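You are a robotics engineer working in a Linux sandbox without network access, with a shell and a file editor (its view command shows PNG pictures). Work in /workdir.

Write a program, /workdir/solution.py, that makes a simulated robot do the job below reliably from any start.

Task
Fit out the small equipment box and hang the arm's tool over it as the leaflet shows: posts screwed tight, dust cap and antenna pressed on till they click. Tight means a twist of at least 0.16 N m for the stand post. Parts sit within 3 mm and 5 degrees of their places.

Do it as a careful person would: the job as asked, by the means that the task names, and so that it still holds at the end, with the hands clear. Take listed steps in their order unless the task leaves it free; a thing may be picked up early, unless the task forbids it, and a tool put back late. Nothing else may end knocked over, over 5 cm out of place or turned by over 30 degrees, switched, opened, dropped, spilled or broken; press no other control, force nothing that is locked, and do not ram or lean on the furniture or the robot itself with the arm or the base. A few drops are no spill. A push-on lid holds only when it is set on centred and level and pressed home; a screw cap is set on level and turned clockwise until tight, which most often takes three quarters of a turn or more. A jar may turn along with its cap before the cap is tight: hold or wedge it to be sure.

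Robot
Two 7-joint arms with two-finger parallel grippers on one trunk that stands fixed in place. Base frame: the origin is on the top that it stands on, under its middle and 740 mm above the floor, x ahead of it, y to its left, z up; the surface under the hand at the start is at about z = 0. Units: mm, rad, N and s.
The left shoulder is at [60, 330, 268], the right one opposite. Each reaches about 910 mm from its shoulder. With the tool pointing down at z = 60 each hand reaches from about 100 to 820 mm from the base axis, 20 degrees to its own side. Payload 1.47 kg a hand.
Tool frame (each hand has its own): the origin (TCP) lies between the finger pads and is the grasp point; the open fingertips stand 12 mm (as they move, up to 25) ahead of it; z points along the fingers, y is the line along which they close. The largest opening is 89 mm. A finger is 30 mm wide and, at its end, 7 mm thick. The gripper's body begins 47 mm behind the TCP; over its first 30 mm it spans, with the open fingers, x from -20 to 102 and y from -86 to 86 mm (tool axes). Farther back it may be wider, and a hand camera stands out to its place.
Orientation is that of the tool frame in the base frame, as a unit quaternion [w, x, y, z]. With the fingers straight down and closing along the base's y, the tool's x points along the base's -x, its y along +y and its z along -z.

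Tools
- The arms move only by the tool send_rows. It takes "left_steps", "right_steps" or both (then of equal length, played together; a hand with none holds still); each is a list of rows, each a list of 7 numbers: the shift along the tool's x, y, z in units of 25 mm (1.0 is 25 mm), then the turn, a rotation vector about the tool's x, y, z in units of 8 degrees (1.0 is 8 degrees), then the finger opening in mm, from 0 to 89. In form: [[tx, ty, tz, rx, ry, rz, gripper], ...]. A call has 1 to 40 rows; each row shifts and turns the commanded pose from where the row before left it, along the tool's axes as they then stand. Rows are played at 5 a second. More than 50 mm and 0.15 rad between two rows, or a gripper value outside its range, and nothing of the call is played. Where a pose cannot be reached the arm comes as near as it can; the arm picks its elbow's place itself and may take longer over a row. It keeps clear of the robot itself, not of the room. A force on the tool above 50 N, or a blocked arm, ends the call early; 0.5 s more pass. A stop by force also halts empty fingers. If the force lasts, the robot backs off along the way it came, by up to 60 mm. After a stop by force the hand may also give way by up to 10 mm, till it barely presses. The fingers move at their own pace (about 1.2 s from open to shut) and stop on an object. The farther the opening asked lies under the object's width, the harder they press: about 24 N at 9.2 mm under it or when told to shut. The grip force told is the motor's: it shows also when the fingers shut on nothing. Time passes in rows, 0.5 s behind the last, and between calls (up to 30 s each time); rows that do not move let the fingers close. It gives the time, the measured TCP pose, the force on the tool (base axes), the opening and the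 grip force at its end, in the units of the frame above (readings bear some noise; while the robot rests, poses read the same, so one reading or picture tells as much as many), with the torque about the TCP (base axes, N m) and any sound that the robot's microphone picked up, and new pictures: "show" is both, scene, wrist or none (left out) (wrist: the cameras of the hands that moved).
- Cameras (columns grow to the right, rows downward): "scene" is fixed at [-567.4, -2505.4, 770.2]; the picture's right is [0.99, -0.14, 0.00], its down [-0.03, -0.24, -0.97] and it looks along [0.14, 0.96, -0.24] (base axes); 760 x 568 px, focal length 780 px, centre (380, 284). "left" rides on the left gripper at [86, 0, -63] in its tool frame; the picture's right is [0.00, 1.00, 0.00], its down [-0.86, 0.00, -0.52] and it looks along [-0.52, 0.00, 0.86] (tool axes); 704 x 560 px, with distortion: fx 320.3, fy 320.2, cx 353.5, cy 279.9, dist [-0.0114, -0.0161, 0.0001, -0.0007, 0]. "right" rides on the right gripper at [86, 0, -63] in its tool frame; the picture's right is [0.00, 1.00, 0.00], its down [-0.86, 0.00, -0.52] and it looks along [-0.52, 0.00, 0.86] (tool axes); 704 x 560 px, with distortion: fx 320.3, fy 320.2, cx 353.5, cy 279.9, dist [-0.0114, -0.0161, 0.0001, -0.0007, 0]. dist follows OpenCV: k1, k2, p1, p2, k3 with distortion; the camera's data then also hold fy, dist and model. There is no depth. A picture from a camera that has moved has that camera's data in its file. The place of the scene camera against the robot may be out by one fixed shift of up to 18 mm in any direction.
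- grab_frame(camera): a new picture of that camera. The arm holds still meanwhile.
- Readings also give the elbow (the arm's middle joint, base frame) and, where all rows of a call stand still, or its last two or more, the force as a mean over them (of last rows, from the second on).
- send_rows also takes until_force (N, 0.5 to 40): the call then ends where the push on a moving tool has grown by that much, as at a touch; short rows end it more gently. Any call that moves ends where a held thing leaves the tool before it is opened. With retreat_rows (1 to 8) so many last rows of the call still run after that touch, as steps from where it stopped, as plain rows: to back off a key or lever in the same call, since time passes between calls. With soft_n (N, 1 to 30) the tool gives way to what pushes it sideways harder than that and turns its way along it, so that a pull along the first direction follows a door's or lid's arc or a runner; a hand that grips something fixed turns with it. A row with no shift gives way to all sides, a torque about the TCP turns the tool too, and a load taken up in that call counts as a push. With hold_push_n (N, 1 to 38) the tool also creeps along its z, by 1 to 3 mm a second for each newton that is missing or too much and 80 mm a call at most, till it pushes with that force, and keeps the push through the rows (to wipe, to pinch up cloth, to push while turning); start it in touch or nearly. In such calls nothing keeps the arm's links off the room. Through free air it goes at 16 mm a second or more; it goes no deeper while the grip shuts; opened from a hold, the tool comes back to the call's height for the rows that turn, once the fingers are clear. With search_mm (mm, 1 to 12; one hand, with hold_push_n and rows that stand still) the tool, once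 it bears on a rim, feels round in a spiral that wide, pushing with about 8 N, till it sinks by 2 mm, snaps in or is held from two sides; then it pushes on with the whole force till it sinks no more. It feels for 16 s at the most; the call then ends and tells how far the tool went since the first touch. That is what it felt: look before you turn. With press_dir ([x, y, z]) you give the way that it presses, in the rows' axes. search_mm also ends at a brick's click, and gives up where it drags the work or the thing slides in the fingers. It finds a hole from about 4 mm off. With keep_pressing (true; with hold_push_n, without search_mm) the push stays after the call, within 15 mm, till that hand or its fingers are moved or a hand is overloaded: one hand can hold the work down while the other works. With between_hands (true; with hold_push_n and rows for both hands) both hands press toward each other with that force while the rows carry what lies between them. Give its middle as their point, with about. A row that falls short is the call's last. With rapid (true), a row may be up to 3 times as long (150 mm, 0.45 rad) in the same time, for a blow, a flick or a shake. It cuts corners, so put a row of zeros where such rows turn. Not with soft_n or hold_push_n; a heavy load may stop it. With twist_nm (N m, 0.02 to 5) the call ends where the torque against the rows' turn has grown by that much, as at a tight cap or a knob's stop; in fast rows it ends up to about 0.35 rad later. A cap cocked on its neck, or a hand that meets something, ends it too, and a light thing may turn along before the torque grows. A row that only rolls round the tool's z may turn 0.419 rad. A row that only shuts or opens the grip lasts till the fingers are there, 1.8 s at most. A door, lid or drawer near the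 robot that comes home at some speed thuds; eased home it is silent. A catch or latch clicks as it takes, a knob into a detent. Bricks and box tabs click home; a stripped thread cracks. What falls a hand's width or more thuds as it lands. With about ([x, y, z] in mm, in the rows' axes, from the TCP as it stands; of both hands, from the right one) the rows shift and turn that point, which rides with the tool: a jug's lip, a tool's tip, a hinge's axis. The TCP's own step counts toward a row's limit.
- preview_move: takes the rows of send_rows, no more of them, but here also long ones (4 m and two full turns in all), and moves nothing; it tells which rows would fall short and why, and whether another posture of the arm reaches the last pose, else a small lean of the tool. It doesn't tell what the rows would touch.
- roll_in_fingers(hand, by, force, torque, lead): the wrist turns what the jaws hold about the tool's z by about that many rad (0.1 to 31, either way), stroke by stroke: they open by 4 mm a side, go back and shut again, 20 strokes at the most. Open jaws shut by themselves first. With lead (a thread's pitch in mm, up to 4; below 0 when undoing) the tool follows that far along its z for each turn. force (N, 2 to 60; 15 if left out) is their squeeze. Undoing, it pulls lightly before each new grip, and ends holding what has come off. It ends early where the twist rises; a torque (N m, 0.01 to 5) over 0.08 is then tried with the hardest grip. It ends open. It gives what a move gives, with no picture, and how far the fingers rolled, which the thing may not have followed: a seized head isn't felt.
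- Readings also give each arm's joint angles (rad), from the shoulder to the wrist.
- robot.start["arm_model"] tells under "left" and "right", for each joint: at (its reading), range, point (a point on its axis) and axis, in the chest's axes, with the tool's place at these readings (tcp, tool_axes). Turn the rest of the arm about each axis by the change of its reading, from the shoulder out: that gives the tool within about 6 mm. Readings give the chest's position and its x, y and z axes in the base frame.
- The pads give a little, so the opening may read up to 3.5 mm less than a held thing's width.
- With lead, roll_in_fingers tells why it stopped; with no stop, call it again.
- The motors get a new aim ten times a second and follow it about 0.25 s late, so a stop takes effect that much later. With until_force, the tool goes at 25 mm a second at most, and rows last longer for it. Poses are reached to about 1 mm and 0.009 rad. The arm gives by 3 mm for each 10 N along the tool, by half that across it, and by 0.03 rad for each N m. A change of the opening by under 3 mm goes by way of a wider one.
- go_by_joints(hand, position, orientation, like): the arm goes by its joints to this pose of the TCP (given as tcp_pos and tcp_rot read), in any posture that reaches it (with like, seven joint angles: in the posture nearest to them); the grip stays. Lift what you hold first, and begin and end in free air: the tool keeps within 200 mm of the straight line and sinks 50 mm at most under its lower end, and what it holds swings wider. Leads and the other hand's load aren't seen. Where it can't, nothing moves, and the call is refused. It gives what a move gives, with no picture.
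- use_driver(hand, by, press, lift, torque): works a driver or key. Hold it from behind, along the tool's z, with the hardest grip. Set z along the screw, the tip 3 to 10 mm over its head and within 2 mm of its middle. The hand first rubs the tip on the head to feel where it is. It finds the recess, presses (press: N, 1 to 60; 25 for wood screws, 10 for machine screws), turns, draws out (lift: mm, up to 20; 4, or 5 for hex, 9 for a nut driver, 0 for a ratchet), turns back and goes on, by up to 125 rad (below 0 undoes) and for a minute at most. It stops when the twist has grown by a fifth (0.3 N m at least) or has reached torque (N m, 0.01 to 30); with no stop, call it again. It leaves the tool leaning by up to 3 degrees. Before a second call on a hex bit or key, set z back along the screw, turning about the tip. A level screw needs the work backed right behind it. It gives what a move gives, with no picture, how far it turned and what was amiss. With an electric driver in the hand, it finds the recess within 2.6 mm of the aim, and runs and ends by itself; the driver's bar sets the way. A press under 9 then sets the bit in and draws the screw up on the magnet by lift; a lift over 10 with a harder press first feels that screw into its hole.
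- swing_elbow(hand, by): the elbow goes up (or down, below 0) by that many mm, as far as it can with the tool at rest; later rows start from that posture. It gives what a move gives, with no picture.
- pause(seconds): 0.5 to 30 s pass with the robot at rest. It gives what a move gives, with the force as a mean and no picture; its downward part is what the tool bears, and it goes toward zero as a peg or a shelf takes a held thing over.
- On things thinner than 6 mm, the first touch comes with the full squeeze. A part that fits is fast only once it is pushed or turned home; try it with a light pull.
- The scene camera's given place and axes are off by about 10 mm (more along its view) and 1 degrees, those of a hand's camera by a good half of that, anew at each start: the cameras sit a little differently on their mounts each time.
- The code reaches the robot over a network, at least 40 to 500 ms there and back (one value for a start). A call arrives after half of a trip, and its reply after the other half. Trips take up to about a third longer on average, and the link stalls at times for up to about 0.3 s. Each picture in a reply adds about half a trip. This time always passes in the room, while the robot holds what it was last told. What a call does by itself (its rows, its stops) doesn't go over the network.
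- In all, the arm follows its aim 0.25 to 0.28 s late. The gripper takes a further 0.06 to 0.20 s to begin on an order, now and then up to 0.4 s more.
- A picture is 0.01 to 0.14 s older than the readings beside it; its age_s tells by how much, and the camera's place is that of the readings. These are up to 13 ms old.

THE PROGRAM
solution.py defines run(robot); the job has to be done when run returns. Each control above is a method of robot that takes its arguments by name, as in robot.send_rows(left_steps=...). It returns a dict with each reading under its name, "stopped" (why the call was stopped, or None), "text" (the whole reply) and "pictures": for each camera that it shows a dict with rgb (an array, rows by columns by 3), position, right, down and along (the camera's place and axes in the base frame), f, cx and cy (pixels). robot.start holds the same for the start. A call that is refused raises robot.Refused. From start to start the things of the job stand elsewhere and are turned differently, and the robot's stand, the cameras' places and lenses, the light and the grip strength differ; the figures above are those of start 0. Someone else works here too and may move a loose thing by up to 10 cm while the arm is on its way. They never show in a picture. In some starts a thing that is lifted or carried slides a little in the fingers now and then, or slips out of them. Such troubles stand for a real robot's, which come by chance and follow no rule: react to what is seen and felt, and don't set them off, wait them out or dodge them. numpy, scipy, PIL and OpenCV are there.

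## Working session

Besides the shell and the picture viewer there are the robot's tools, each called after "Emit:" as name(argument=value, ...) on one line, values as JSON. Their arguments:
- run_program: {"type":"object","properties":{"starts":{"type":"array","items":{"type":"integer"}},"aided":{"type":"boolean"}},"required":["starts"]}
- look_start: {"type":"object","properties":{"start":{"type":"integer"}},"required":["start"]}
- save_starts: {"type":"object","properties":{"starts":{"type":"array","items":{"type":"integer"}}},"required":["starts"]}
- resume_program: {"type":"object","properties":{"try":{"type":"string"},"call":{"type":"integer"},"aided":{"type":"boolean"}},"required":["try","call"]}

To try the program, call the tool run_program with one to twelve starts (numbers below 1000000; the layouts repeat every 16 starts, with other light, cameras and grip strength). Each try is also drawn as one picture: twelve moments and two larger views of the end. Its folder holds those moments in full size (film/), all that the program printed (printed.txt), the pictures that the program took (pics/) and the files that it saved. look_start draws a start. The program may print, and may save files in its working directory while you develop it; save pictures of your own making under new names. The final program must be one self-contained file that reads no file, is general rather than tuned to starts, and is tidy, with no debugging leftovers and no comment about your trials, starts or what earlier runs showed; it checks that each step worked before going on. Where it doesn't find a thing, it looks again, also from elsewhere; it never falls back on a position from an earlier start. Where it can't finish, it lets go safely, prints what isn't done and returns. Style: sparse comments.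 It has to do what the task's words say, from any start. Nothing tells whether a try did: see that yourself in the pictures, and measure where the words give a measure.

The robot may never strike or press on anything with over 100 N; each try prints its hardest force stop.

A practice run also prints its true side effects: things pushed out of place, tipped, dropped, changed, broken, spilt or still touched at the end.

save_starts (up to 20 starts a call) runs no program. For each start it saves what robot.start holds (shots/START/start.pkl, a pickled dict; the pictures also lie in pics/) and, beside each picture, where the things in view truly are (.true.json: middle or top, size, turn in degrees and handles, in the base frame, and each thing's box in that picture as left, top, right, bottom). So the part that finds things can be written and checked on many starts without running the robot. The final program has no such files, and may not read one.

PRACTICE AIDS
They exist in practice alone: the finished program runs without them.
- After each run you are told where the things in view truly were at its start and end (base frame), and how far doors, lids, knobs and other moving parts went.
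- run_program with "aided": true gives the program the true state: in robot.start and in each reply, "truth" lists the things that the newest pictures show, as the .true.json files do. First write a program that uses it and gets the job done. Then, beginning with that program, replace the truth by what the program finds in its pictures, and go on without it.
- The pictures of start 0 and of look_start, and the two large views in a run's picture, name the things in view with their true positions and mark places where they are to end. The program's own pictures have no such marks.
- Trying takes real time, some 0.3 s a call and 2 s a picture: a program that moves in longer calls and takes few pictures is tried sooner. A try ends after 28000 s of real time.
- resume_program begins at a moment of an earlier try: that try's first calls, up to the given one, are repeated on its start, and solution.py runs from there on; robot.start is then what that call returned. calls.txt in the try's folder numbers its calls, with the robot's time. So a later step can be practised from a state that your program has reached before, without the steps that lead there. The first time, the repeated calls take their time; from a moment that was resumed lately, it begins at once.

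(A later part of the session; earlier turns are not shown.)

View /workdir/pics/a.png

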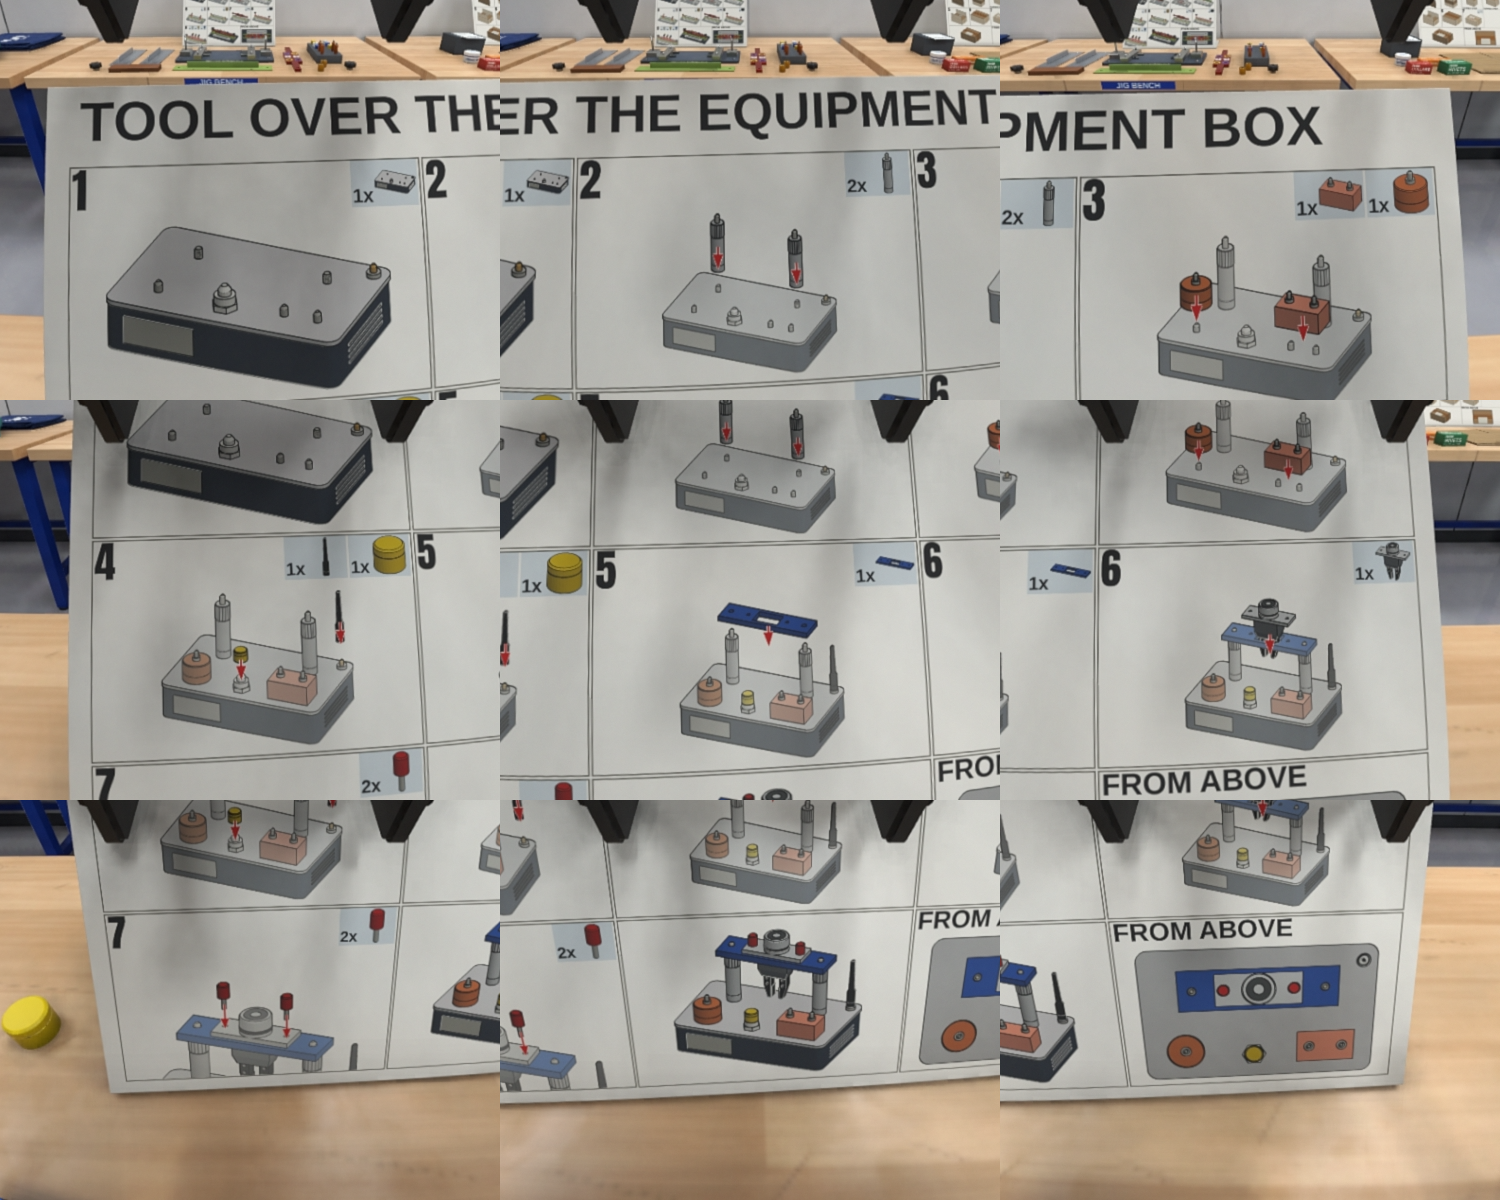

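```bash
cd /workdir; cat > dev/base1.py <<'EOF'
import numpy as np, cv2, math, pickle
from scipy.spatial.transform import Rotation as Rot

def q2R(q): return Rot.from_quat([q[1],q[2],q[3],q[0]]).as_matrix()
def R2q(R):
    x,y,z,w=Rot.from_matrix(R).as_quat(); return [float(w),float(x),float(y),float(z)]
def Rz(a): return Rot.from_rotvec([0,0,a]).as_matrix()
def Ry(a): return Rot.from_rotvec([0,a,0]).as_matrix()
def Rx(a): return Rot.from_rotvec([a,0,0]).as_matrix()
DOWN=np.diag([-1.,1,-1])
CAMP=np.array([86.,0,-63])
CAMR=np.array([[0,1,0],[-0.8557,0,-0.5175],[-0.5175,0,0.8557]]).T
D=math.radians
np.set_printoptions(suppress=True,precision=2,linewidth=200)
class B:
    def __init__(s,robot):
        s.r=robot; s.last=robot.start; s.g={'left':89,'right':89}; s.n=0; s.shots=[]
        s.cmd={h:s.pose(h) for h in ('left','right')}
    def pose(s,h): return np.array(s.last[h+'_tcp_pos'],float), q2R(s.last[h+'_tcp_rot'])
    def rows(s,h,p1,R1,step=45,ang=0.14):
        p0,R0=s.cmd[h]
        rv=Rot.from_matrix(R0.T@R1).as_rotvec()
        n=max(1,math.ceil(np.linalg.norm(p1-p0)/step),math.ceil(np.linalg.norm(rv)/ang))
        out=[];R=R0
        for i in range(n):
            t=R.T@(p1-p0)/n/25
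            out.append([*map(float,t),*map(float,rv/n/D(8)),s.g[h]])
            R=R@Rot.from_rotvec(rv/n).as_matrix()
        return out
    def send(s,h,rows,**k):
        for i in range(0,len(rows),40):
            s.last=s.r.send_rows(**{h+'_steps':rows[i:i+40]},show='none',**k)
            if s.last['stopped']: print('STOPPED',s.last['stopped']); break
        return s.last
    def still(s,h,n=2): return [[0,0,0,0,0,0,s.g[h]]]*n
    def go(s,h,p,R=None,step=45,still=2,**k):
        p=np.array(p,float)
        if R is None: R=s.cmd[h][1]
        s.send(h,s.rows(h,p,R,step)+s.still(h,still),**k)
        a,b=s.pose(h)
        s.cmd[h]=(p,R) if not s.last['stopped'] else (a,b)
        print('go',h,p.round(1),'err',(a-p).round(1),np.degrees(Rot.from_matrix(b@R.T).as_rotvec()),'q',s.last[h+'_joint angles'],'F',s.last[h+'_wrist_force'],'t',s.last['clock'])
        s.extra()
    def extra(s):
        for l in s.last['text'].split('\n'):
            if not l.startswith(('left_','right_','clock','chest','left joints','right joints')): print('      |',l)
    def grip(s,h,w):
        s.g[h]=w; s.send(h,[[0,0,0,0,0,0,w]]); print('grip',w,s.last[h+'_grip_width'],s.last[h+'_grip_force']); s.extra()
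    def shot(s,h,name):
        r=s.r.grab_frame(camera=h); pic=r['pictures'][h]
        cv2.imwrite(name+'.png',pic['rgb'][:,:,::-1])
        d={k:v for k,v in pic.items() if k!='rgb'}
        d['read']={k:v for k,v in s.last.items() if k not in('pictures',)}
        d['truth']=r.get('truth')
        pickle.dump(d,open(name+'.pkl','wb'))
        return pic
def campose(c,target,down):
    a=np.array(target,float)-c; a/=np.linalg.norm(a)
    d=np.array(down,float); d-=a*(d@a); d/=np.linalg.norm(d)
    R=np.stack([np.cross(d,a),d,a],1)@CAMR.T
    return np.array(c,float)-R@CAMP,R
def aim(t,yaw,tilt,dist,lead=15):
    R=Rz(D(yaw))@Ry(D(tilt))@DOWN
    a=R@CAMR@np.array([0,-math.sin(D(lead)),math.cos(D(lead))])
    return np.array(t,float)-a*dist-R@CAMP,R
EOF
cat dev/base1.py > solution.py; cat >> solution.py <<'EOF'
def run(robot):
    b=B(robot)
    b.go('right',[380,-300,340],DOWN)
    b.go('left',[350,130,330],DOWN)
    for i in range(3): b.go('left',[350,130,330],DOWN)
    for d in (0.5,1,1.5,2,1.5,1,0.5,0): b.go('left',[350+d,130,330],DOWN)
    k=0
    def look(h,t,yaw,tilt,dist,name):
        p,R=aim(t,yaw,tilt,dist)
        b.go(h,p,R); b.shot(h,name)
    look('left',(360,-90,85),0,15,260,'box0')
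    look('left',(360,-90,85),-60,15,260,'box1')
    look('left',(310,-90,85),-60,-25,200,'box2')
    look('left',(360,-90,85),0,-25,260,'box3')
    b.go('left',[350,200,300],DOWN)
    look('left',(364,141,6),0,15,220,'bridge0')
    look('left',(364,141,6),-70,-15,240,'bridge1')
    b.go('left',[300,250,330],Rz(D(-90))@DOWN)
    look('left',(121,198,100),-110,15,220,'tool0')
    look('left',(121,198,70),-115,-35,220,'tool1')
    look('left',(121,198,70),-160,-35,220,'tool2')
    b.go('left',[200,200,330],Rz(D(-90))@DOWN)
    look('left',(206,51,30),-90,15,220,'round0')
    look('left',(206,51,30),-120,-15,220,'round1')
    b.go('left',[350,330,330],DOWN)
    look('right',(430,-354,100),0,15,220,'peg0')
    look('right',(430,-354,90),0,-35,220,'peg1')
    look('right',(430,-354,90),60,-35,220,'peg2')
    b.go('right',[300,-350,300],Rz(D(60))@DOWN)
    look('right',(193,-300,8),90,15,150,'pin0')
    look('right',(196,-168,30),90,15,200,'obl0')
    look('right',(196,-168,30),90,-25,200,'obl1')
    b.go('right',[300,-350,300],Rz(D(60))@DOWN)
EOF
```

```text
(no output)
```

Emit:
run_program(starts=[0], aided=true)

```text
start 0: the program ran to its end; ended at 79 s after 53 calls; force stops 0; side effects: none; picture: runs/004_start0/film.png
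truly, at the start (base frame, mm): small round nest middle [206.0, 51.0, 27.0], turned -157.0 degrees; small oblong nest middle [196.0, -168.0, 27.0], turned -98.0 degrees; red lock pin middle [260.0, -417.0, 8.0], turned 78.0 degrees; red lock pin middle [193.0, -300.0, 8.0], turned 92.0 degrees; tool bridge middle [364.0, 141.0, 6.0], turned -9.0 degrees; gripper tool middle [121.0, 198.0, 65.0], turned 66.0 degrees; yellow dust cap middle [552.0, 174.0, 10.0], turned 166.0 degrees; stub antenna middle [403.0, -354.0, 77.0], turned -98.0 degrees; stand post middle [458.0, -322.0, 88.0], turned -98.0 degrees; stand post middle [447.0, -401.0, 88.0], turned -98.0 degrees; small equipment box middle [360.0, -90.0, 50.0], turned -90.0 degrees; peg block middle [403.0, -354.0, 19.0], turned -98.0 degrees; tool stand leaflet middle [621.0, -88.0, 133.0], turned -87.0 degrees; transit cradle middle [340.0, 270.0, 53.0], turned -90.0 degrees
truly, at the end (base frame, mm): small round nest middle [206.0, 51.0, 27.0], turned -157.0 degrees; small oblong nest middle [196.0, -168.0, 27.0], turned -98.0 degrees; red lock pin middle [260.0, -417.0, 8.0], turned 78.0 degrees; red lock pin middle [193.0, -300.0, 8.0], turned 92.0 degrees; tool bridge middle [364.0, 141.0, 6.0], turned -9.0 degrees; gripper tool middle [121.0, 198.0, 65.0], turned 66.0 degrees; stub antenna middle [403.0, -354.0, 77.0], turned -98.0 degrees; stand post middle [458.0, -322.0, 88.0], turned -98.0 degrees; stand post middle [447.0, -401.0, 88.0], turned -98.0 degrees; peg block middle [403.0, -354.0, 19.0], turned -98.0 degrees; small equipment box middle [360.0, -90.0, 50.0], turned -90.0 degrees; tool stand leaflet middle [621.0, -88.0, 133.0], turned -87.0 degrees; transit cradle middle [340.0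, 270.0, 53.0], turned -90.0 degrees
 left [148.4 256.7 205.7] err [ -43.7 -105.8   30.1] [ 42.07 -17.47   4.44] q [-0.447, 1.424, 2.429, 2.618, -0.646, 1.986, -2.686] F [0.9, -0.1, -0.6] t 43.8
      | left hand out of reach, approached as far as the arm can: row 1 (row 1: the arm would meet the robot's body; short by 7.0 mm and 0.052 rad)
go left [181.9 220.2 205.7] err [-40.  -99.2  14.8] [ 41.97 -17.4    4.56] q [-0.093, 1.89, 2.203, 2.278, -0.702, 2.351, -3.06] F [-0.3, 0.6, -0.7] t 46.5
go left [200. 200. 330.] err [ -67.5 -178.4  -29.7] [ 42.03 -17.4    4.41] q [0.347, 0.955, 1.799, 1.737, -0.639, 2.414, -2.307] F [-0.1, -0.3, 0.4] t 50.0
go left [206.  -11.3 166.8] err [   8.7   -8.5 -109.2] [ 41.89 -19.61   5.99] q [0.557, 1.33, 1.271, 1.557, -1.049, 2.297, -2.44] F [-8.9, 10.4, 23.1] t 52.4
go left [213.2  63.5 179.7] err [ -7.6 -40.5 -69.7] [ 42.03 -17.64   4.35] q [0.002, 1.36, 1.721, 2.161, -1.14, 2.086, -2.92] F [0.2, -0.2, 0.0] t 55.1
go left [350. 330. 330.] err [ -97.1 -218.3   98.4] [ 42.   -17.41   4.35] q [-0.414, 0.496, 2.091, 1.693, -0.709, 2.457, -1.531] F [0.4, -1.0, 0.4] t 59.8
go right [ 492.3 -354.   236.8] err [ 1.1 -0.6 -1.2] [-0.21 -0.07  0.14] q [1.817, -0.543, -1.609, 1.855, -0.475, 1.553, -2.791] F [0.7, 0.1, 0.2] t 61.7
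go right [ 365.2 -354.   225.7] err [-0.1  1.9 -1.4] [-0.11 -0.02 -0.03] q [0.6, -1.414, -0.737, 3.005, -1.07, 0.995, -2.52] F [0.2, 0.8, -0.3] t 64.6
go right [ 397.6 -410.1  225.7] err [-15.   26.6  -1.2] [  0.26   0.03 -29.53] q [1.011, -2.026, -1.028, 2.772, -1.278, 1.573, -3.068] F [-1.0, -0.1, -0.3] t 66.7
      | right hand out of reach, approached as far as the arm can: row 5 (row 5: joint 2, 7 at its end (1 is at the shoulder); short by 8.0 mm and 0.122 rad)
go right [ 300. -350.  300.] err [27.4 67.9 -0.2] [ -0.16   0.04 -29.73] q [1.492, -1.197, -0.717, 2.375, -0.679, 1.799, -2.665] F [0.5, 0.4, 0.3] t 69.1
go right [ 193.  -236.3   74.9] err [105.7 104.1   6.5] [ -0.34  -2.23 -30.73] q [2.255, -0.846, -1.449, 2.51, -0.922, 1.316, -2.683] F [1.4, -12.3, 21.1] t 71.7
go right [ 196.  -105.3  146.8] err [162.4  85.9  -1.1] [  0.03  -0.12 -29.82] q [2.735, -0.812, -1.634, 1.997, -0.775, 1.482, -2.77] F [0.0, -0.2, -0.2] t 73.9
go right [ 196.  -195.1  159.8] err [117.5  99.3   0.3] [ -0.06  -0.2  -29.77] q [1.71, -1.194, -1.133, 2.834, -1.241, 0.939, -2.684] F [-0.6, -0.5, -1.0] t 76.4
go right [ 300. -350.  300.] err [27.9 70.1 -1.3] [ -0.06   0.1  -29.62] q [1.433, -1.145, -0.71, 2.386, -0.646, 1.747, -2.71] F [0.0, 0.0, 0.1] t 79.1
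```

```bash
cd /workdir; head -30 runs/004_start0/printed.txt | cut -c1-220; python3 -c "
from PIL import Image
W=Image.new('RGB',(704*2,560*3))
for i,n in enumerate(['box0','box2','bridge0','bridge1','tool0','peg1']):
    W.paste(Image.open(f'runs/004_start0/{n}.png'),(704*(i%2),560*(i//2)))
W.save('pics/a.png')
"
```

```text
go right [ 380. -300.  340.] err [ 2.2 -0.5 -0.4] [ 0.   -0.11 -0.11] q [1.213, -0.817, -0.721, 2.176, -0.503, 1.63, -2.503] F [0.7, 0.1, -0.2] t 1.5
go left [350. 130. 330.] err [-4.2 -1.3  0.7] [0. 0. 0.] q [0.536, -0.44, 0.063, 2.169, 0.026, 1.41, -2.553] F [0.3, -0.2, -0.1] t 3.2
go left [350. 130. 330.] err [-4.1 -1.5  0.7] [0. 0. 0.] q [0.536, -0.44, 0.063, 2.169, 0.026, 1.41, -2.553] F [-0.1, 0.5, -0.9] t 4.5
go left [350. 130. 330.] err [-4.1 -1.4  0.7] [0. 0. 0.] q [0.536, -0.44, 0.063, 2.169, 0.026, 1.41, -2.553] F [-0.2, 0.2, -0.6] t 5.8
go left [350. 130. 330.] err [-4.1 -1.4  0.7] [0. 0. 0.] q [0.536, -0.44, 0.063, 2.169, 0.026, 1.41, -2.553] F [-0.6, -0.2, 0.1] t 7.2
go left [350.5 130.  330. ] err [-3.1 -0.4  0.5] [0. 0. 0.] q [0.534, -0.436, 0.059, 2.168, 0.026, 1.41, -2.557] F [-0.4, -0.9, 0.0] t 8.5
go left [351. 130. 330.] err [-1.3 -0.8  0.4] [0. 0. 0.] q [0.534, -0.431, 0.058, 2.164, 0.024, 1.408, -2.559] F [0.0, 0.1, 0.3] t 9.8
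go left [351.5 130.  330. ] err [-1.3 -0.6  0.7] [0. 0. 0.] q [0.532, -0.428, 0.058, 2.161, 0.024, 1.407, -2.56] F [0.0, -0.1, -1.2] t 11.2
go left [352. 130. 330.] err [-1.4 -0.6 -0.6] [0. 0. 0.] q [0.532, -0.428, 0.058, 2.164, 0.024, 1.405, -2.56] F [0.4, 0.9, 0.5] t 12.5
go left [351.5 130.  330. ] err [-0.8  0.2  0.3] [0. 0. 0.] q [0.532, -0.429, 0.056, 2.162, 0.023, 1.407, -2.562] F [-0.6, -0.1, 0.1] t 13.9
go left [351. 130. 330.] err [-0.4  0.2  0.3] [0. 0. 0.] q [0.532, -0.429, 0.056, 2.162, 0.023, 1.407, -2.562] F [0.3, -0.7, -0.6] t 15.2
go left [350.5 130.  330. ] err [0.1 0.2 0.3] [0. 0. 0.] q [0.532, -0.429, 0.056, 2.162, 0.023, 1.407, -2.562] F [0.5, 0.1, 0.2] t 16.5
go left [350. 130. 330.] err [-0.7 -0.8  0.3] [0. 0. 0.] q [0.534, -0.431, 0.058, 2.164, 0.024, 1.407, -2.559] F [0.5, 0.9, 1.0] t 17.9
go left [421.5 -90.  261.8] err [-0.9 -1.6  1.6] [ 0.23  0.06 -0.03] q [0.644, 0.447, 0.19, 1.337, 0.106, 1.546, -2.332] F [-0.4, 0.0, 0.5] t 20.2
go left [ 390.7 -143.2  261.8] err [ 0.8 -0.5  0.1] [0.05 0.09 0.2 ] q [0.675, 0.721, 0.555, 0.965, -0.333, 1.799, -3.058] F [0.5, 0.0, 0.1] t 23.2
go left [296.5 -66.5 214.8] err [-0.8 -0.6  0.1] [-0.08 -0.17  0.01] q [-1.154, 0.433, 2.194, 2.485, -0.667, 0.555, -2.67] F [-0.1, 0.0, -0.7] t 26.1
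go left [293.4 -90.  260. ] err [-1.8 -0.8  0.3] [-0.2   0.04 -0.16] q [-1.23, 0.122, 2.492, 2.126, -0.572, 1.042, -1.607] F [-1.0, 0.2, -0.2] t 29.1
go left [350. 200. 300.] err [-2.7  2.7 -0.1] [-0.11  0.   -0.11] q [-1.592, 0.901, 2.384, 2.307, -0.567, 1.574, -2.128] F [-0.1, -1.4, -0.8] t 32.0
go left [426.3 141.  142.8] err [ 0.5  0.1 -1.3] [0.   0.06 0.  ] q [-0.911, 0.639, 1.489, 2.126, -0.511, 1.25, -2.274] F [-0.2, -0.4, -0.3] t 34.1
go left [355.5 164.3 172.8] err [-1.5  0.4  0.4] [-0.19 -0.    0.21] q [-1.403, 1.424, 2.014, 2.653, -1.133, 1.375, -3.058] F [-0.6, -0.6, -0.1] t 37.7
go left [300. 250. 330.] err [-0.6 -1.9  2.1] [ 0.08  0.08 -0.16] q [-0.887, 1.595, 2.588, 2.234, -0.803, 2.327, -3.061] F [0.3, -0.1, -0.6] t 40.2
go left [ 99.7 139.5 236.8] err [0.9 1.  1.3] [-0.03 -0.19  0.27] q [-0.386, 1.314, 2.375, 2.557, -0.632, 1.981, -2.667] F [0.8, 0.5, -0.1] t 42.5
go left [148.4 256.7 205.7] err [ -43.7 -105.8   30.1] [ 42.07 -17.47   4.44] q [-0.447, 1.424, 2.429, 2.618, -0.646, 1.986, -2.686] F [0.9, -0.1, -0.6] t 43.8
      | left hand out of reach, approached as far as the arm can: row 1 (row 1: the arm would meet the robot's body; short by 7.0 mm and 0.052 rad)
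go left [181.9 220.2 205.7] err [-40.  -99.2  14.8] [ 41.97 -17.4    4.56] q [-0.093, 1.89, 2.203, 2.278, -0.702, 2.351, -3.06] F [-0.3, 0.6, -0.7] t 46.5
go left [200. 200. 330.] err [ -67.5 -178.4  -29.7] [ 42.03 -17.4    4.41] q [0.347, 0.955, 1.799, 1.737, -0.639, 2.414, -2.307] F [-0.1, -0.3, 0.4] t 50.0
go left [206.  -11.3 166.8] err [   8.7   -8.5 -109.2] [ 41.89 -19.61   5.99] q [0.557, 1.33, 1.271, 1.557, -1.049, 2.297, -2.44] F [-8.9, 10.4, 23.1] t 52.4
go left [213.2  63.5 179.7] err [ -7.6 -40.5 -69.7] [ 42.03 -17.64   4.35] q [0.002, 1.36, 1.721, 2.161, -1.14, 2.086, -2.92] F [0.2, -0.2, 0.0] t 55.1
go left [350. 330. 330.] err [ -97.1 -218.3   98.4] [ 42.   -17.41   4.35] q [-0.414, 0.496, 2.091, 1.693, -0.709, 2.457, -1.531] F [0.4, -1.0, 0.4] t 59.8
go right [ 492.3 -354.   236.8] err [ 1.1 -0.6 -1.2] [-0.21 -0.07  0.14] q [1.817, -0.543, -1.609, 1.855, -0.475, 1.553, -2.791] F [0.7, 0.1, 0.2] t 61.7
```

View /workdir/pics/a.png

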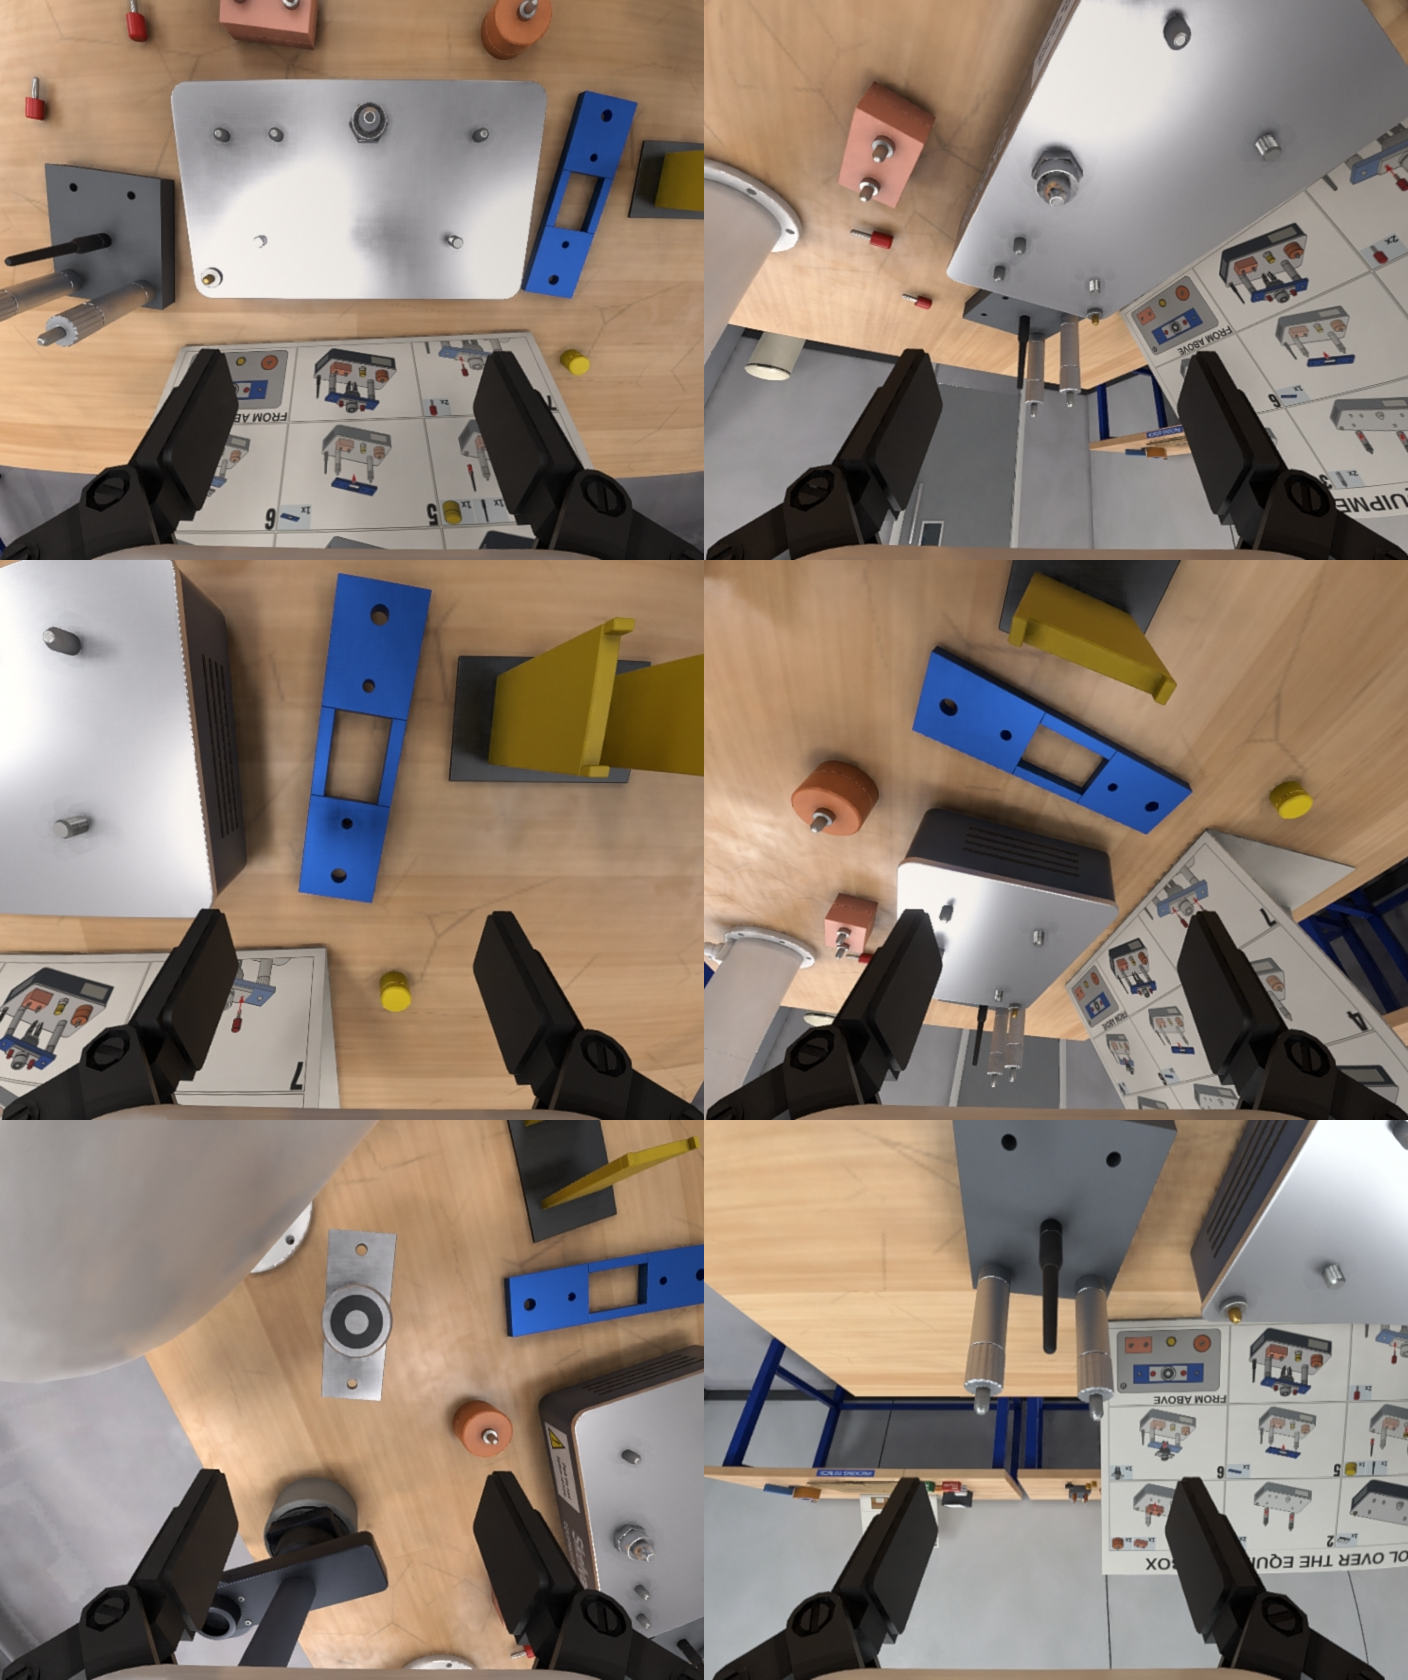

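View /workdir/runs/004_start0/film.png

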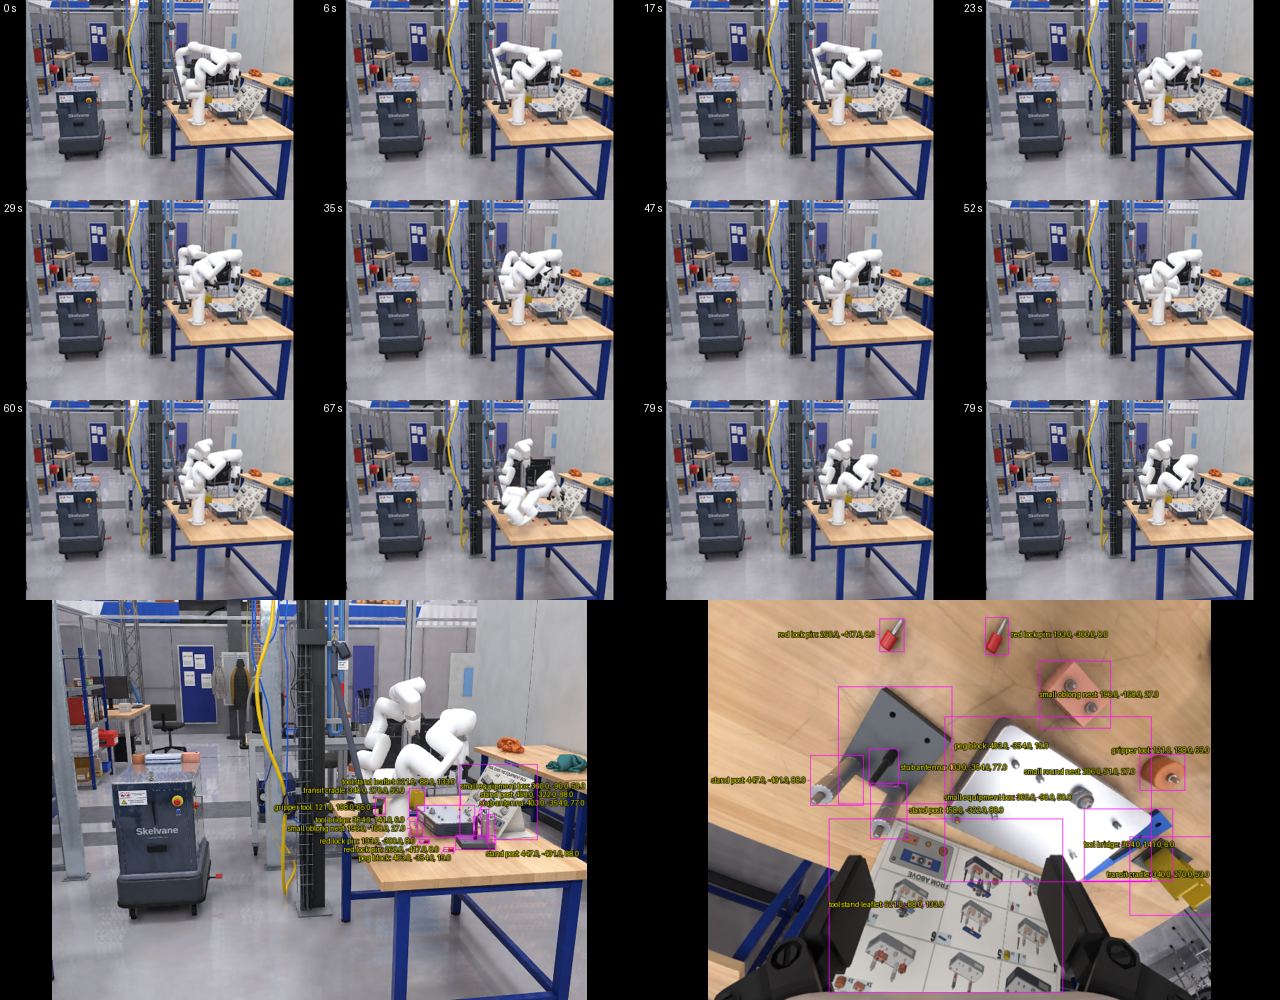

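```bash
cd /workdir; cat > dev/kin0.py <<'EOF'
def rotm(axis,ang):
    K=np.array([[0,-axis[2],axis[1]],[axis[2],0,-axis[0]],[-axis[1],axis[0],0]])
    return np.eye(3)+np.sin(ang)[:,None,None]*K+(1-np.cos(ang))[:,None,None]*(K@K)
class Kin:
    def __init__(s,start,h):
        m=start['arm_model'][h]; C=np.array(start['chest axes']).T; c=np.array(start['chest position'])
        s.at=np.array(m['at']); s.lo,s.hi=np.array(m['range']).T
        s.pt=np.array(m['point'])@C.T+c; s.ax=np.array(m['axis'])@C.T; s.ax/=np.linalg.norm(s.ax,axis=1)[:,None]
        s.tcp=C@np.array(m['tcp'])+c; s.R=C@np.array(m['tool_axes']).T
        s.side=1 if h=='left' else -1
    def fk(s,q):
        q=np.atleast_2d(q); n=len(q); R=np.tile(np.eye(3),(n,1,1)); t=np.zeros((n,3)); P=[];A=[]
        for i in range(7):
            P.append(R@s.pt[i]+t); A.append(R@s.ax[i])
            R=R@rotm(s.ax[i],q[:,i]-s.at[i]); t=P[-1]-R@s.pt[i]
        return R@s.tcp+t,R@s.R,np.stack(P,1),np.stack(A,1)
    def ik(s,p,R,q0=None,q3=0.):
        d=p-s.pt[0]; az=math.atan2(d[1],d[0])*s.ax[0][2]
        q=np.array([az,0,q3,1.9,0,1.4,0]) if q0 is None else np.array(q0,float)
        if q0 is None:
            _,R0,_,A=s.fk(q); a=A[0,6]; x0=R0[0][:,0]; x1=R[:,0]
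            q[6]=math.atan2(np.cross(x0,x1)@a,x0@x1-(x0@a)*(x1@a))
        for it in range(60):
            t,Rc,P,A=s.fk(q)
            e=np.r_[(p-t[0])/300,Rot.from_matrix(R@Rc[0].T).as_rotvec()]
            if np.abs(e).max()<1e-5: break
            J=np.vstack([np.cross(A[0],t[0]-P[0]).T/300,A[0].T]); J[:,2]=0
            dq=J.T@np.linalg.solve(J@J.T+1e-4*np.eye(6),e)
            q=q+dq*min(1,0.4/np.abs(dq).max())
        q[6]=(q[6]+np.pi)%(2*np.pi)-np.pi
        return q,np.abs(e).max()<1e-3 and (q>s.lo).all() and (q<s.hi).all()
def jgo(b,h,p,R):
    k=Kin(b.r.start,h); p=np.array(p,float); q,ok=k.ik(p,R)
    if not ok: print('NO IK',p,q); return False
    try: b.last=b.r.go_by_joints(hand=h,position=p.tolist(),orientation=R2q(R),like=q.tolist())
    except b.r.Refused as e: print('REFUSED',p,q,e); return False
    b.cmd[h]=(p,R); a,Rm=b.pose(h)
    print('jgo',h,p.round(1),'err',(a-p).round(1),np.degrees(Rot.from_matrix(Rm@R.T).as_rotvec()),'dq',np.array(b.last[h+'_joint angles'])-q,'t',b.last['clock'],b.last['stopped']); b.extra()
    return True
EOF
cat > /tmp/t.py <<'EOF'
exec(open('/workdir/dev/base1.py').read()); exec(open('/workdir/dev/kin0.py').read())
st=pickle.load(open('/workdir/shots/0/start.pkl','rb'))
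for h in ('left','right'):
    k=Kin(st,h)
    print(k.fk(np.zeros(7)))
    for p,yaw in (((400,0,200),90*k.side),((400,0,200),180),((200,330*k.side,120),180),((89,465*k.side,120),0),((450,-200*k.side,240),0)):
        print(p,yaw,k.ik(np.array(p,float),Rz(D(yaw))@DOWN))
for s in range(16):
    st=pickle.load(open(f'/workdir/shots/{s}/start.pkl','rb'))
    print(s,st['chest position'],st['arm_model']['left']['point'][0],st['arm_model']['right']['point'][0],st['left_tcp_pos'],st['left_tcp_rot'],st['right_tcp_pos'],st['right_tcp_rot'],st['pictures']['left']['f'],st['pictures']['left']['dist'][:2],st['pictures']['scene']['position'])
    for h in ('left','right'):
        pic=st['pictures'][h]; R=q2R(st[h+'_tcp_rot']); 
        print('     ',R.T@(pic['position']-st[h+'_tcp_pos']),R.T@pic['along'],R.T@pic['right'],st[h+'_joint angles'])
EOF
python3 /tmp/t.py
```

```text
(array([[ -40.89,  330.13, 1150.54]]), array([[[-1.,  0., -0.],
        [-0., -1., -0.],
        [-0., -0.,  1.]]]), array([[[  60.1 ,  330.1 ,  268.1 ],
        [  60.1 ,  330.1 ,  268.1 ],
        [  60.09,  330.05,  561.17],
        [ 112.57,  330.06,  561.15],
        [  35.05,  330.08,  903.7 ],
        [  35.05,  330.08,  903.7 ],
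        [ -40.92,  330.08, 1000.74]]]), array([[[ 0.,  0., -1.],
        [-0.,  1.,  0.],
        [ 0.,  0., -1.],
        [-0.,  1., -0.],
        [ 0.,  0., -1.],
        [-0.,  1.,  0.],
        [ 0.,  0., -1.]]]))
(400, 0, 200) 90 (array([ 0.77,  0.04,  0.  ,  2.07,  0.  ,  1.02, -0.8 ]), np.True_)
(400, 0, 200) 180 (array([0.77, 0.04, 0.  , 2.07, 0.  , 1.02, 0.77]), np.True_)
(200, 330, 120) 180 (array([ 0.  , -1.48,  0.  ,  3.22,  0.  ,  1.4 ,  0.  ]), np.False_)
(89, 465, 120) 0 (array([-1.36, -1.5 ,  0.  ,  3.22,  0.  ,  1.42,  1.78]), np.False_)
(450, -200, 240) 0 (array([ 0.94,  0.72,  0.  ,  0.98,  0.  ,  1.44, -2.21]), np.True_)
(array([[ -40.87, -329.89, 1150.4 ]]), array([[[-1., -0., -0.],
        [ 0., -1., -0.],
        [-0., -0.,  1.]]]), array([[[  60.1 , -329.9 ,  268.1 ],
        [  60.1 , -329.9 ,  268.1 ],
        [  60.14, -329.89,  561.08],
        [ 112.6 , -329.89,  561.12],
        [  35.14, -329.89,  903.68],
        [  35.14, -329.89,  903.68],
        [ -40.86, -329.94, 1000.6 ]]]), array([[[ 0.,  0.,  1.],
        [-0.,  1.,  0.],
        [-0.,  0.,  1.],
        [-0.,  1., -0.],
        [ 0., -0.,  1.],
        [ 0.,  1.,  0.],
        [-0., -0.,  1.]]]))
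(400, 0, 200) -90 (array([ 0.77,  0.04,  0.  ,  2.08,  0.  ,  1.02, -0.8 ]), np.True_)
(400, 0, 200) 180 (array([0.77, 0.04, 0.  , 2.08, 0.  , 1.02, 0.77]), np.True_)
(200, -330, 120) 180 (array([-0.  , -1.48,  0.  ,  3.22,  0.  ,  1.4 , -0.  ]), np.False_)
(89, -465, 120) 0 (array([-1.36, -1.5 ,  0.  ,  3.22,  0.  ,  1.42,  1.78]), np.False_)
(450, 200, 240) 0 (array([ 0.94,  0.72,  0.  ,  0.98,  0.  ,  1.44, -2.2 ]), np.True_)
0 [0.1, 0.1, 268.1] [60.0, 330.0, 0.0] [60.0, -330.0, 0.0] [389.3, 43.1, 322.2] [0.0, 0.0, 1.0, 0.0] [398.7, -234.9, 310.6] [0.0, 0.0, 1.0, 0.0] 320.3 [-0.01 -0.02] [ -567.4 -2505.4   770.2]
      [ 86.8  -0.2 -63.5] [-0.52  0.    0.86] [-0.  1. -0.] [0.565, -0.147, 0.14, 1.929, 0.021, 1.358, -2.442]
      [ 86.1   0.  -64.1] [-0.52 -0.    0.86] [-0.  1. -0.] [1.328, -0.679, -0.775, 2.196, -0.457, 1.478, -2.419]
1 [0.0, 0.0, 267.9] [60.0, 330.0, 0.0] [60.0, -330.0, 0.0] [389.8, 38.0, 337.8] [0.0, 0.0, 1.0, 0.0] [377.3, -267.7, 302.8] [0.0, 0.0, 1.0, 0.0] 320.3 [-0.01 -0.02] [-290.7 -334.6 1565. ]
      [ 86.3   0.4 -63.4] [-0.52  0.    0.86] [ 0.  1. -0.] [1.052, -0.138, -0.302, 1.869, -0.042, 1.405, -2.381]
      [ 86.4   0.2 -64. ] [-0.52  0.    0.86] [ 0.  1. -0.] [1.251, -0.81, -0.735, 2.286, -0.508, 1.522, -2.423]
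2 [0.0, 0.0, 268.1] [60.0, 330.0, 0.0] [60.0, -330.0, 0.0] [342.2, 190.6, 365.0] [0.0, 0.0, 1.0, 0.0] [665.2, -330.5, 216.4] [0.0, 0.0, 1.0, 0.0] 320.3 [-0.01 -0.02] [-84.1  -0.3 756.9]
      [ 85.9  -0.6 -63.2] [-0.52  0.    0.86] [-0.  1. -0.] [1.131, -0.628, -0.454, 2.138, -0.26, 1.583, -2.389]
      [ 85.9   0.1 -64.2] [-0.52  0.    0.86] [-0.  1. -0.] [-0.761, 0.799, 1.175, 1.396, -0.733, 1.419, -2.737]
3 [0.1, -0.2, 268.0] [60.0, 330.0, 0.0] [60.0, -330.0, 0.0] [384.6, 73.6, 366.6] [0.0, 0.0, 1.0, 0.0] [383.6, -258.4, 350.0] [0.0, 0.0, 1.0, 0.0] 320.3 [-0.01 -0.02] [   -9.8 -1214.2   696.5]
      [ 85.7   0.2 -63.4] [-0.52 -0.    0.86] [-0.  1.  0.] [0.695, -0.211, -0.023, 1.868, -0.005, 1.485, -2.468]
      [ 86.1  -0.1 -63.8] [-0.52 -0.    0.86] [-0.  1.  0.] [1.302, -0.75, -0.71, 2.128, -0.463, 1.623, -2.428]
4 [-0.1, 0.0, 268.1] [60.0, 330.0, 0.0] [60.0, -330.0, 0.0] [368.1, 280.7, 349.5] [0.0, 0.0, 1.0, 0.0] [385.7, -68.7, 358.9] [0.0, 0.0, 1.0, 0.0] 320.3 [-0.01 -0.02] [-539.2  636.1 1512.5]
      [ 85.5   0.4 -62.5] [-0.52  0.    0.86] [-0.  1. -0.] [1.401, -0.923, -0.726, 2.157, -0.567, 1.733, -2.335]
      [ 86.2   0.4 -64. ] [-0.52  0.    0.86] [-0.  1. -0.] [0.648, -0.202, 0.024, 1.88, 0.005, 1.463, -2.47]
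5 [0.1, -0.0, 268.0] [60.0, 330.0, 0.0] [60.0, -330.0, 0.0] [384.2, 257.5, 287.7] [0.0, 0.0, 1.0, 0.0] [390.3, -31.6, 309.3] [0.0, 0.0, 1.0, 0.0] 320.3 [-0.01 -0.02] [-534.8  -69.2 1493.8]
      [ 86.3   0.5 -63.4] [-0.52  0.    0.86] [0. 1. 0.] [1.136, -0.696, -0.693, 2.316, -0.428, 1.412, -2.499]
      [ 86.4   0.4 -64.1] [-0.52  0.    0.86] [0. 1. 0.] [0.667, -0.117, 0.065, 1.936, 0.007, 1.323, -2.414]
6 [-0.0, -0.1, 267.9] [60.0, 330.0, 0.0] [60.0, -330.0, 0.0] [345.6, 307.7, 331.0] [0.0, 0.0, 1.0, 0.0] [462.3, -20.3, 342.5] [0.001, 0.0, 1.0, 0.0] 320.3 [-0.01 -0.02] [-330.2  439.  1563. ]
      [ 86.2   0.  -63.3] [-0.52  0.    0.86] [ 0.  1. -0.] [0.962, -0.836, -0.56, 2.295, -0.405, 1.599, -2.59]
      [ 86.37   0.1  -64.47] [-0.52  0.    0.86] [ 0.  1. -0.] [0.471, 0.105, 0.197, 1.59, -0.021, 1.449, -2.47]
7 [0.0, 0.0, 267.9] [60.0, 330.0, 0.0] [60.0, -330.0, 0.0] [437.0, 152.5, 277.2] [0.0, 0.0, 1.0, 0.0] [356.2, -162.6, 337.0] [0.0, 0.0, 1.0, 0.0] 320.3 [-0.01 -0.02] [-488.9 -186.4 1528.7]
      [ 86.8  -0.3 -63.4] [-0.52 -0.    0.86] [0. 1. 0.] [0.695, -0.209, -0.232, 2.115, -0.051, 1.23, -2.658]
      [ 86.4  -0.2 -64.2] [-0.52  0.    0.86] [0. 1. 0.] [1.098, -0.532, -0.438, 2.168, -0.218, 1.466, -2.403]
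8 [-0.0, 0.1, 267.8] [60.0, 330.0, 0.0] [60.0, -330.0, 0.0] [447.1, 119.3, 274.1] [0.0, 0.0, 1.0, 0.0] [341.1, -192.3, 352.7] [0.0, 0.0, 1.0, 0.0] 320.3 [-0.01 -0.02] [-415.6 -200.8 1547.9]
      [ 86.3  -0.6 -63.6] [-0.52  0.    0.86] [0. 1. 0.] [0.731, -0.126, -0.222, 2.042, -0.03, 1.222, -2.62]
      [ 86.2  -0.6 -64.4] [-0.52  0.    0.86] [0. 1. 0.] [1.098, -0.637, -0.442, 2.183, -0.257, 1.55, -2.4]
9 [0.2, 0.1, 268.2] [60.0, 330.0, 0.0] [60.0, -330.0, 0.0] [462.5, -5.8, 360.1] [0.0, 0.0, 1.0, 0.0] [406.5, -462.6, 356.5] [0.0, 0.0, 1.0, 0.0] 320.3 [-0.01 -0.02] [  -12.8 -1417.2   483.8]
      [ 86.   -0.7 -63.5] [-0.52  0.    0.86] [0. 1. 0.] [0.449, 0.18, 0.283, 1.449, -0.051, 1.52, -2.412]
      [ 85.9  -0.1 -64. ] [-0.52  0.    0.86] [0. 1. 0.] [-1.098, -0.443, 0.565, 2.023, 0.232, 1.503, 2.548]
10 [-0.0, 0.1, 268.1] [60.0, 330.0, 0.0] [60.0, -330.0, 0.0] [359.3, 155.5, 334.1] [0.0, 0.0, 1.0, 0.0] [359.5, -155.1, 321.4] [0.0, 0.0, 1.0, 0.0] 320.3 [-0.01 -0.02] [-526.1 -330.8 1482.8]
      [ 85.9  -0.6 -63.6] [-0.52  0.    0.86] [-0.  1. -0.] [1.075, -0.503, -0.419, 2.162, -0.199, 1.447, -2.414]
      [ 85.9  -0.2 -64.2] [-0.52 -0.    0.86] [-0.  1.  0.] [1.065, -0.503, -0.417, 2.199, -0.199, 1.41, -2.416]
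11 [0.1, -0.0, 268.0] [60.0, 330.0, 0.0] [60.0, -330.0, 0.0] [354.8, 165.7, 324.6] [0.0, 0.0, 1.0, 0.0] [442.5, -135.5, 280.9] [0.0, 0.0, 1.0, 0.0] 320.3 [-0.01 -0.02] [-188.4  -96.1 1521.3]
      [ 86.3   0.7 -63.1] [-0.52  0.    0.86] [ 0.  1. -0.] [1.089, -0.546, -0.44, 2.213, -0.225, 1.435, -2.403]
      [ 86.2   0.3 -64.1] [-0.52  0.    0.86] [ 0.  1. -0.] [1.042, -0.192, -0.527, 2.065, -0.101, 1.244, -2.587]
12 [-0.1, 0.1, 268.1] [60.0, 330.0, 0.0] [60.0, -330.0, 0.0] [388.6, 251.2, 331.5] [0.0, 0.0, 1.0, 0.0] [373.5, -117.6, 337.1] [0.0, 0.0, 1.0, 0.0] 320.3 [-0.01 -0.02] [-576.3   81.9 1556.5]
      [ 86.1  -0.6 -63.2] [-0.52 -0.    0.86] [-0.  1. -0.] [0.607, -0.503, -0.284, 2.196, -0.138, 1.433, -2.766]
      [ 86.2  -0.3 -64.4] [-0.52 -0.    0.86] [-0.  1.  0.] [1.079, -0.372, -0.393, 2.066, -0.141, 1.422, -2.412]
13 [0.2, -0.0, 267.8] [60.0, 330.0, 0.0] [60.0, -330.0, 0.0] [341.5, 387.5, 345.3] [0.0, 0.0, 1.0, 0.0] [492.3, -1.1, 350.5] [0.0, 0.0, 1.0, 0.0] 320.3 [-0.01 -0.02] [-850.7 -272.8  628.2]
      [ 86.1  -0.4 -63.4] [-0.52 -0.    0.86] [0. 1. 0.] [-0.869, -0.742, 0.431, 2.26, 0.286, 1.576, 2.602]
      [ 86.4  -0.2 -64. ] [-0.52 -0.    0.86] [0. 1. 0.] [0.459, 0.244, 0.232, 1.389, -0.056, 1.513, -2.454]
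14 [-0.0, -0.1, 268.1] [60.0, 330.0, 0.0] [60.0, -330.0, 0.0] [391.8, 246.1, 323.0] [0.0, 0.0, 1.0, 0.0] [386.8, -60.2, 352.8] [0.0, 0.0, 1.0, 0.0] 320.3 [-0.01 -0.02] [ -978.1 -2206.5  1141.1]
      [ 85.5   0.  -63.2] [-0.52  0.    0.86] [0. 1. 0.] [1.323, -0.726, -0.754, 2.183, -0.473, 1.536, -2.414]
      [ 86.    0.1 -63.9] [-0.52  0.    0.86] [ 0.  1. -0.] [0.625, -0.183, 0.059, 1.88, 0.01, 1.445, -2.461]
15 [-0.0, 0.0, 268.0] [60.0, 330.0, 0.0] [60.0, -330.0, 0.0] [430.0, 435.0, 295.7] [0.0, 0.0, 1.0, 0.0] [317.9, -40.6, 370.6] [0.0, 0.0, 1.0, 0.0] 320.3 [-0.01 -0.02] [-149.9 -128.6 1507.6]
      [ 86.    0.4 -63.4] [-0.52  0.    0.86] [-0.  1. -0.] [-1.112, -0.435, 0.695, 2.161, 0.281, 1.333, 2.609]
      [ 86.1   0.1 -63.9] [-0.52  0.    0.86] [-0.  1. -0.] [0.682, -0.3, 0.133, 1.936, 0.038, 1.503, -2.335]
```

```bash
cd /workdir; cat dev/base1.py dev/kin0.py > solution.py; cat >> solution.py <<'EOF'
def run(robot):
    b=B(robot)
    def look(h,t,yaw,tilt,dist,name):
        p,R=aim(t,yaw,tilt,dist)
        if jgo(b,h,p,R): b.shot(h,name)
    jgo(b,'right',[300,-450,380],Rz(D(-90))@DOWN)
    jgo(b,'left',[350,130,380],Rz(D(90))@DOWN)
    i=0
    for yaw,tilt,dist in ((90,15,300),(180,15,300),(270,15,300),(0,15,300),(90,-15,330),(180,-5,330),(270,-15,330),(90,15,230),(0,-25,260)):
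        look('left',(360,-90,80),yaw,tilt,dist,f'L{i:02d}'); i+=1
    jgo(b,'left',[350,130,380],Rz(D(90))@DOWN)
    for t,yaw,tilt,dist in (((364,141,6),90,15,260),((364,141,6),180,15,260),((364,141,6),0,15,260),((552,174,10),45,0,160),((206,51,30),180,15,240),((206,51,30),180,-15,240),((121,198,90),180,-15,270),((121,198,80),200,-40,250),((121,198,80),160,-40,250)):
        look('left',t,yaw,tilt,dist,f'L{i:02d}'); i+=1
    jgo(b,'left',[300,450,380],Rz(D(90))@DOWN)
    i=0
    for t,yaw,tilt,dist in (((430,-354,100),-90,15,230),((430,-354,100),-180,15,230),((430,-354,90),-270,15,230),((430,-354,80),-270,-35,230),((430,-354,80),-90,-30,260),((260,-417,8),-180,10,170),((260,-417,8),-180,-20,200),((196,-168,30),-180,10,200),((196,-168,30),-150,-20,220),
        ((360,-90,80),-90,15,300),((360,-90,80),-180,15,300),((360,-90,80),-270,15,300),((360,-90,80),0,15,300)):
        look('right',t,yaw,tilt,dist,f'R{i:02d}'); i+=1
EOF
```

```text
(no output)
```

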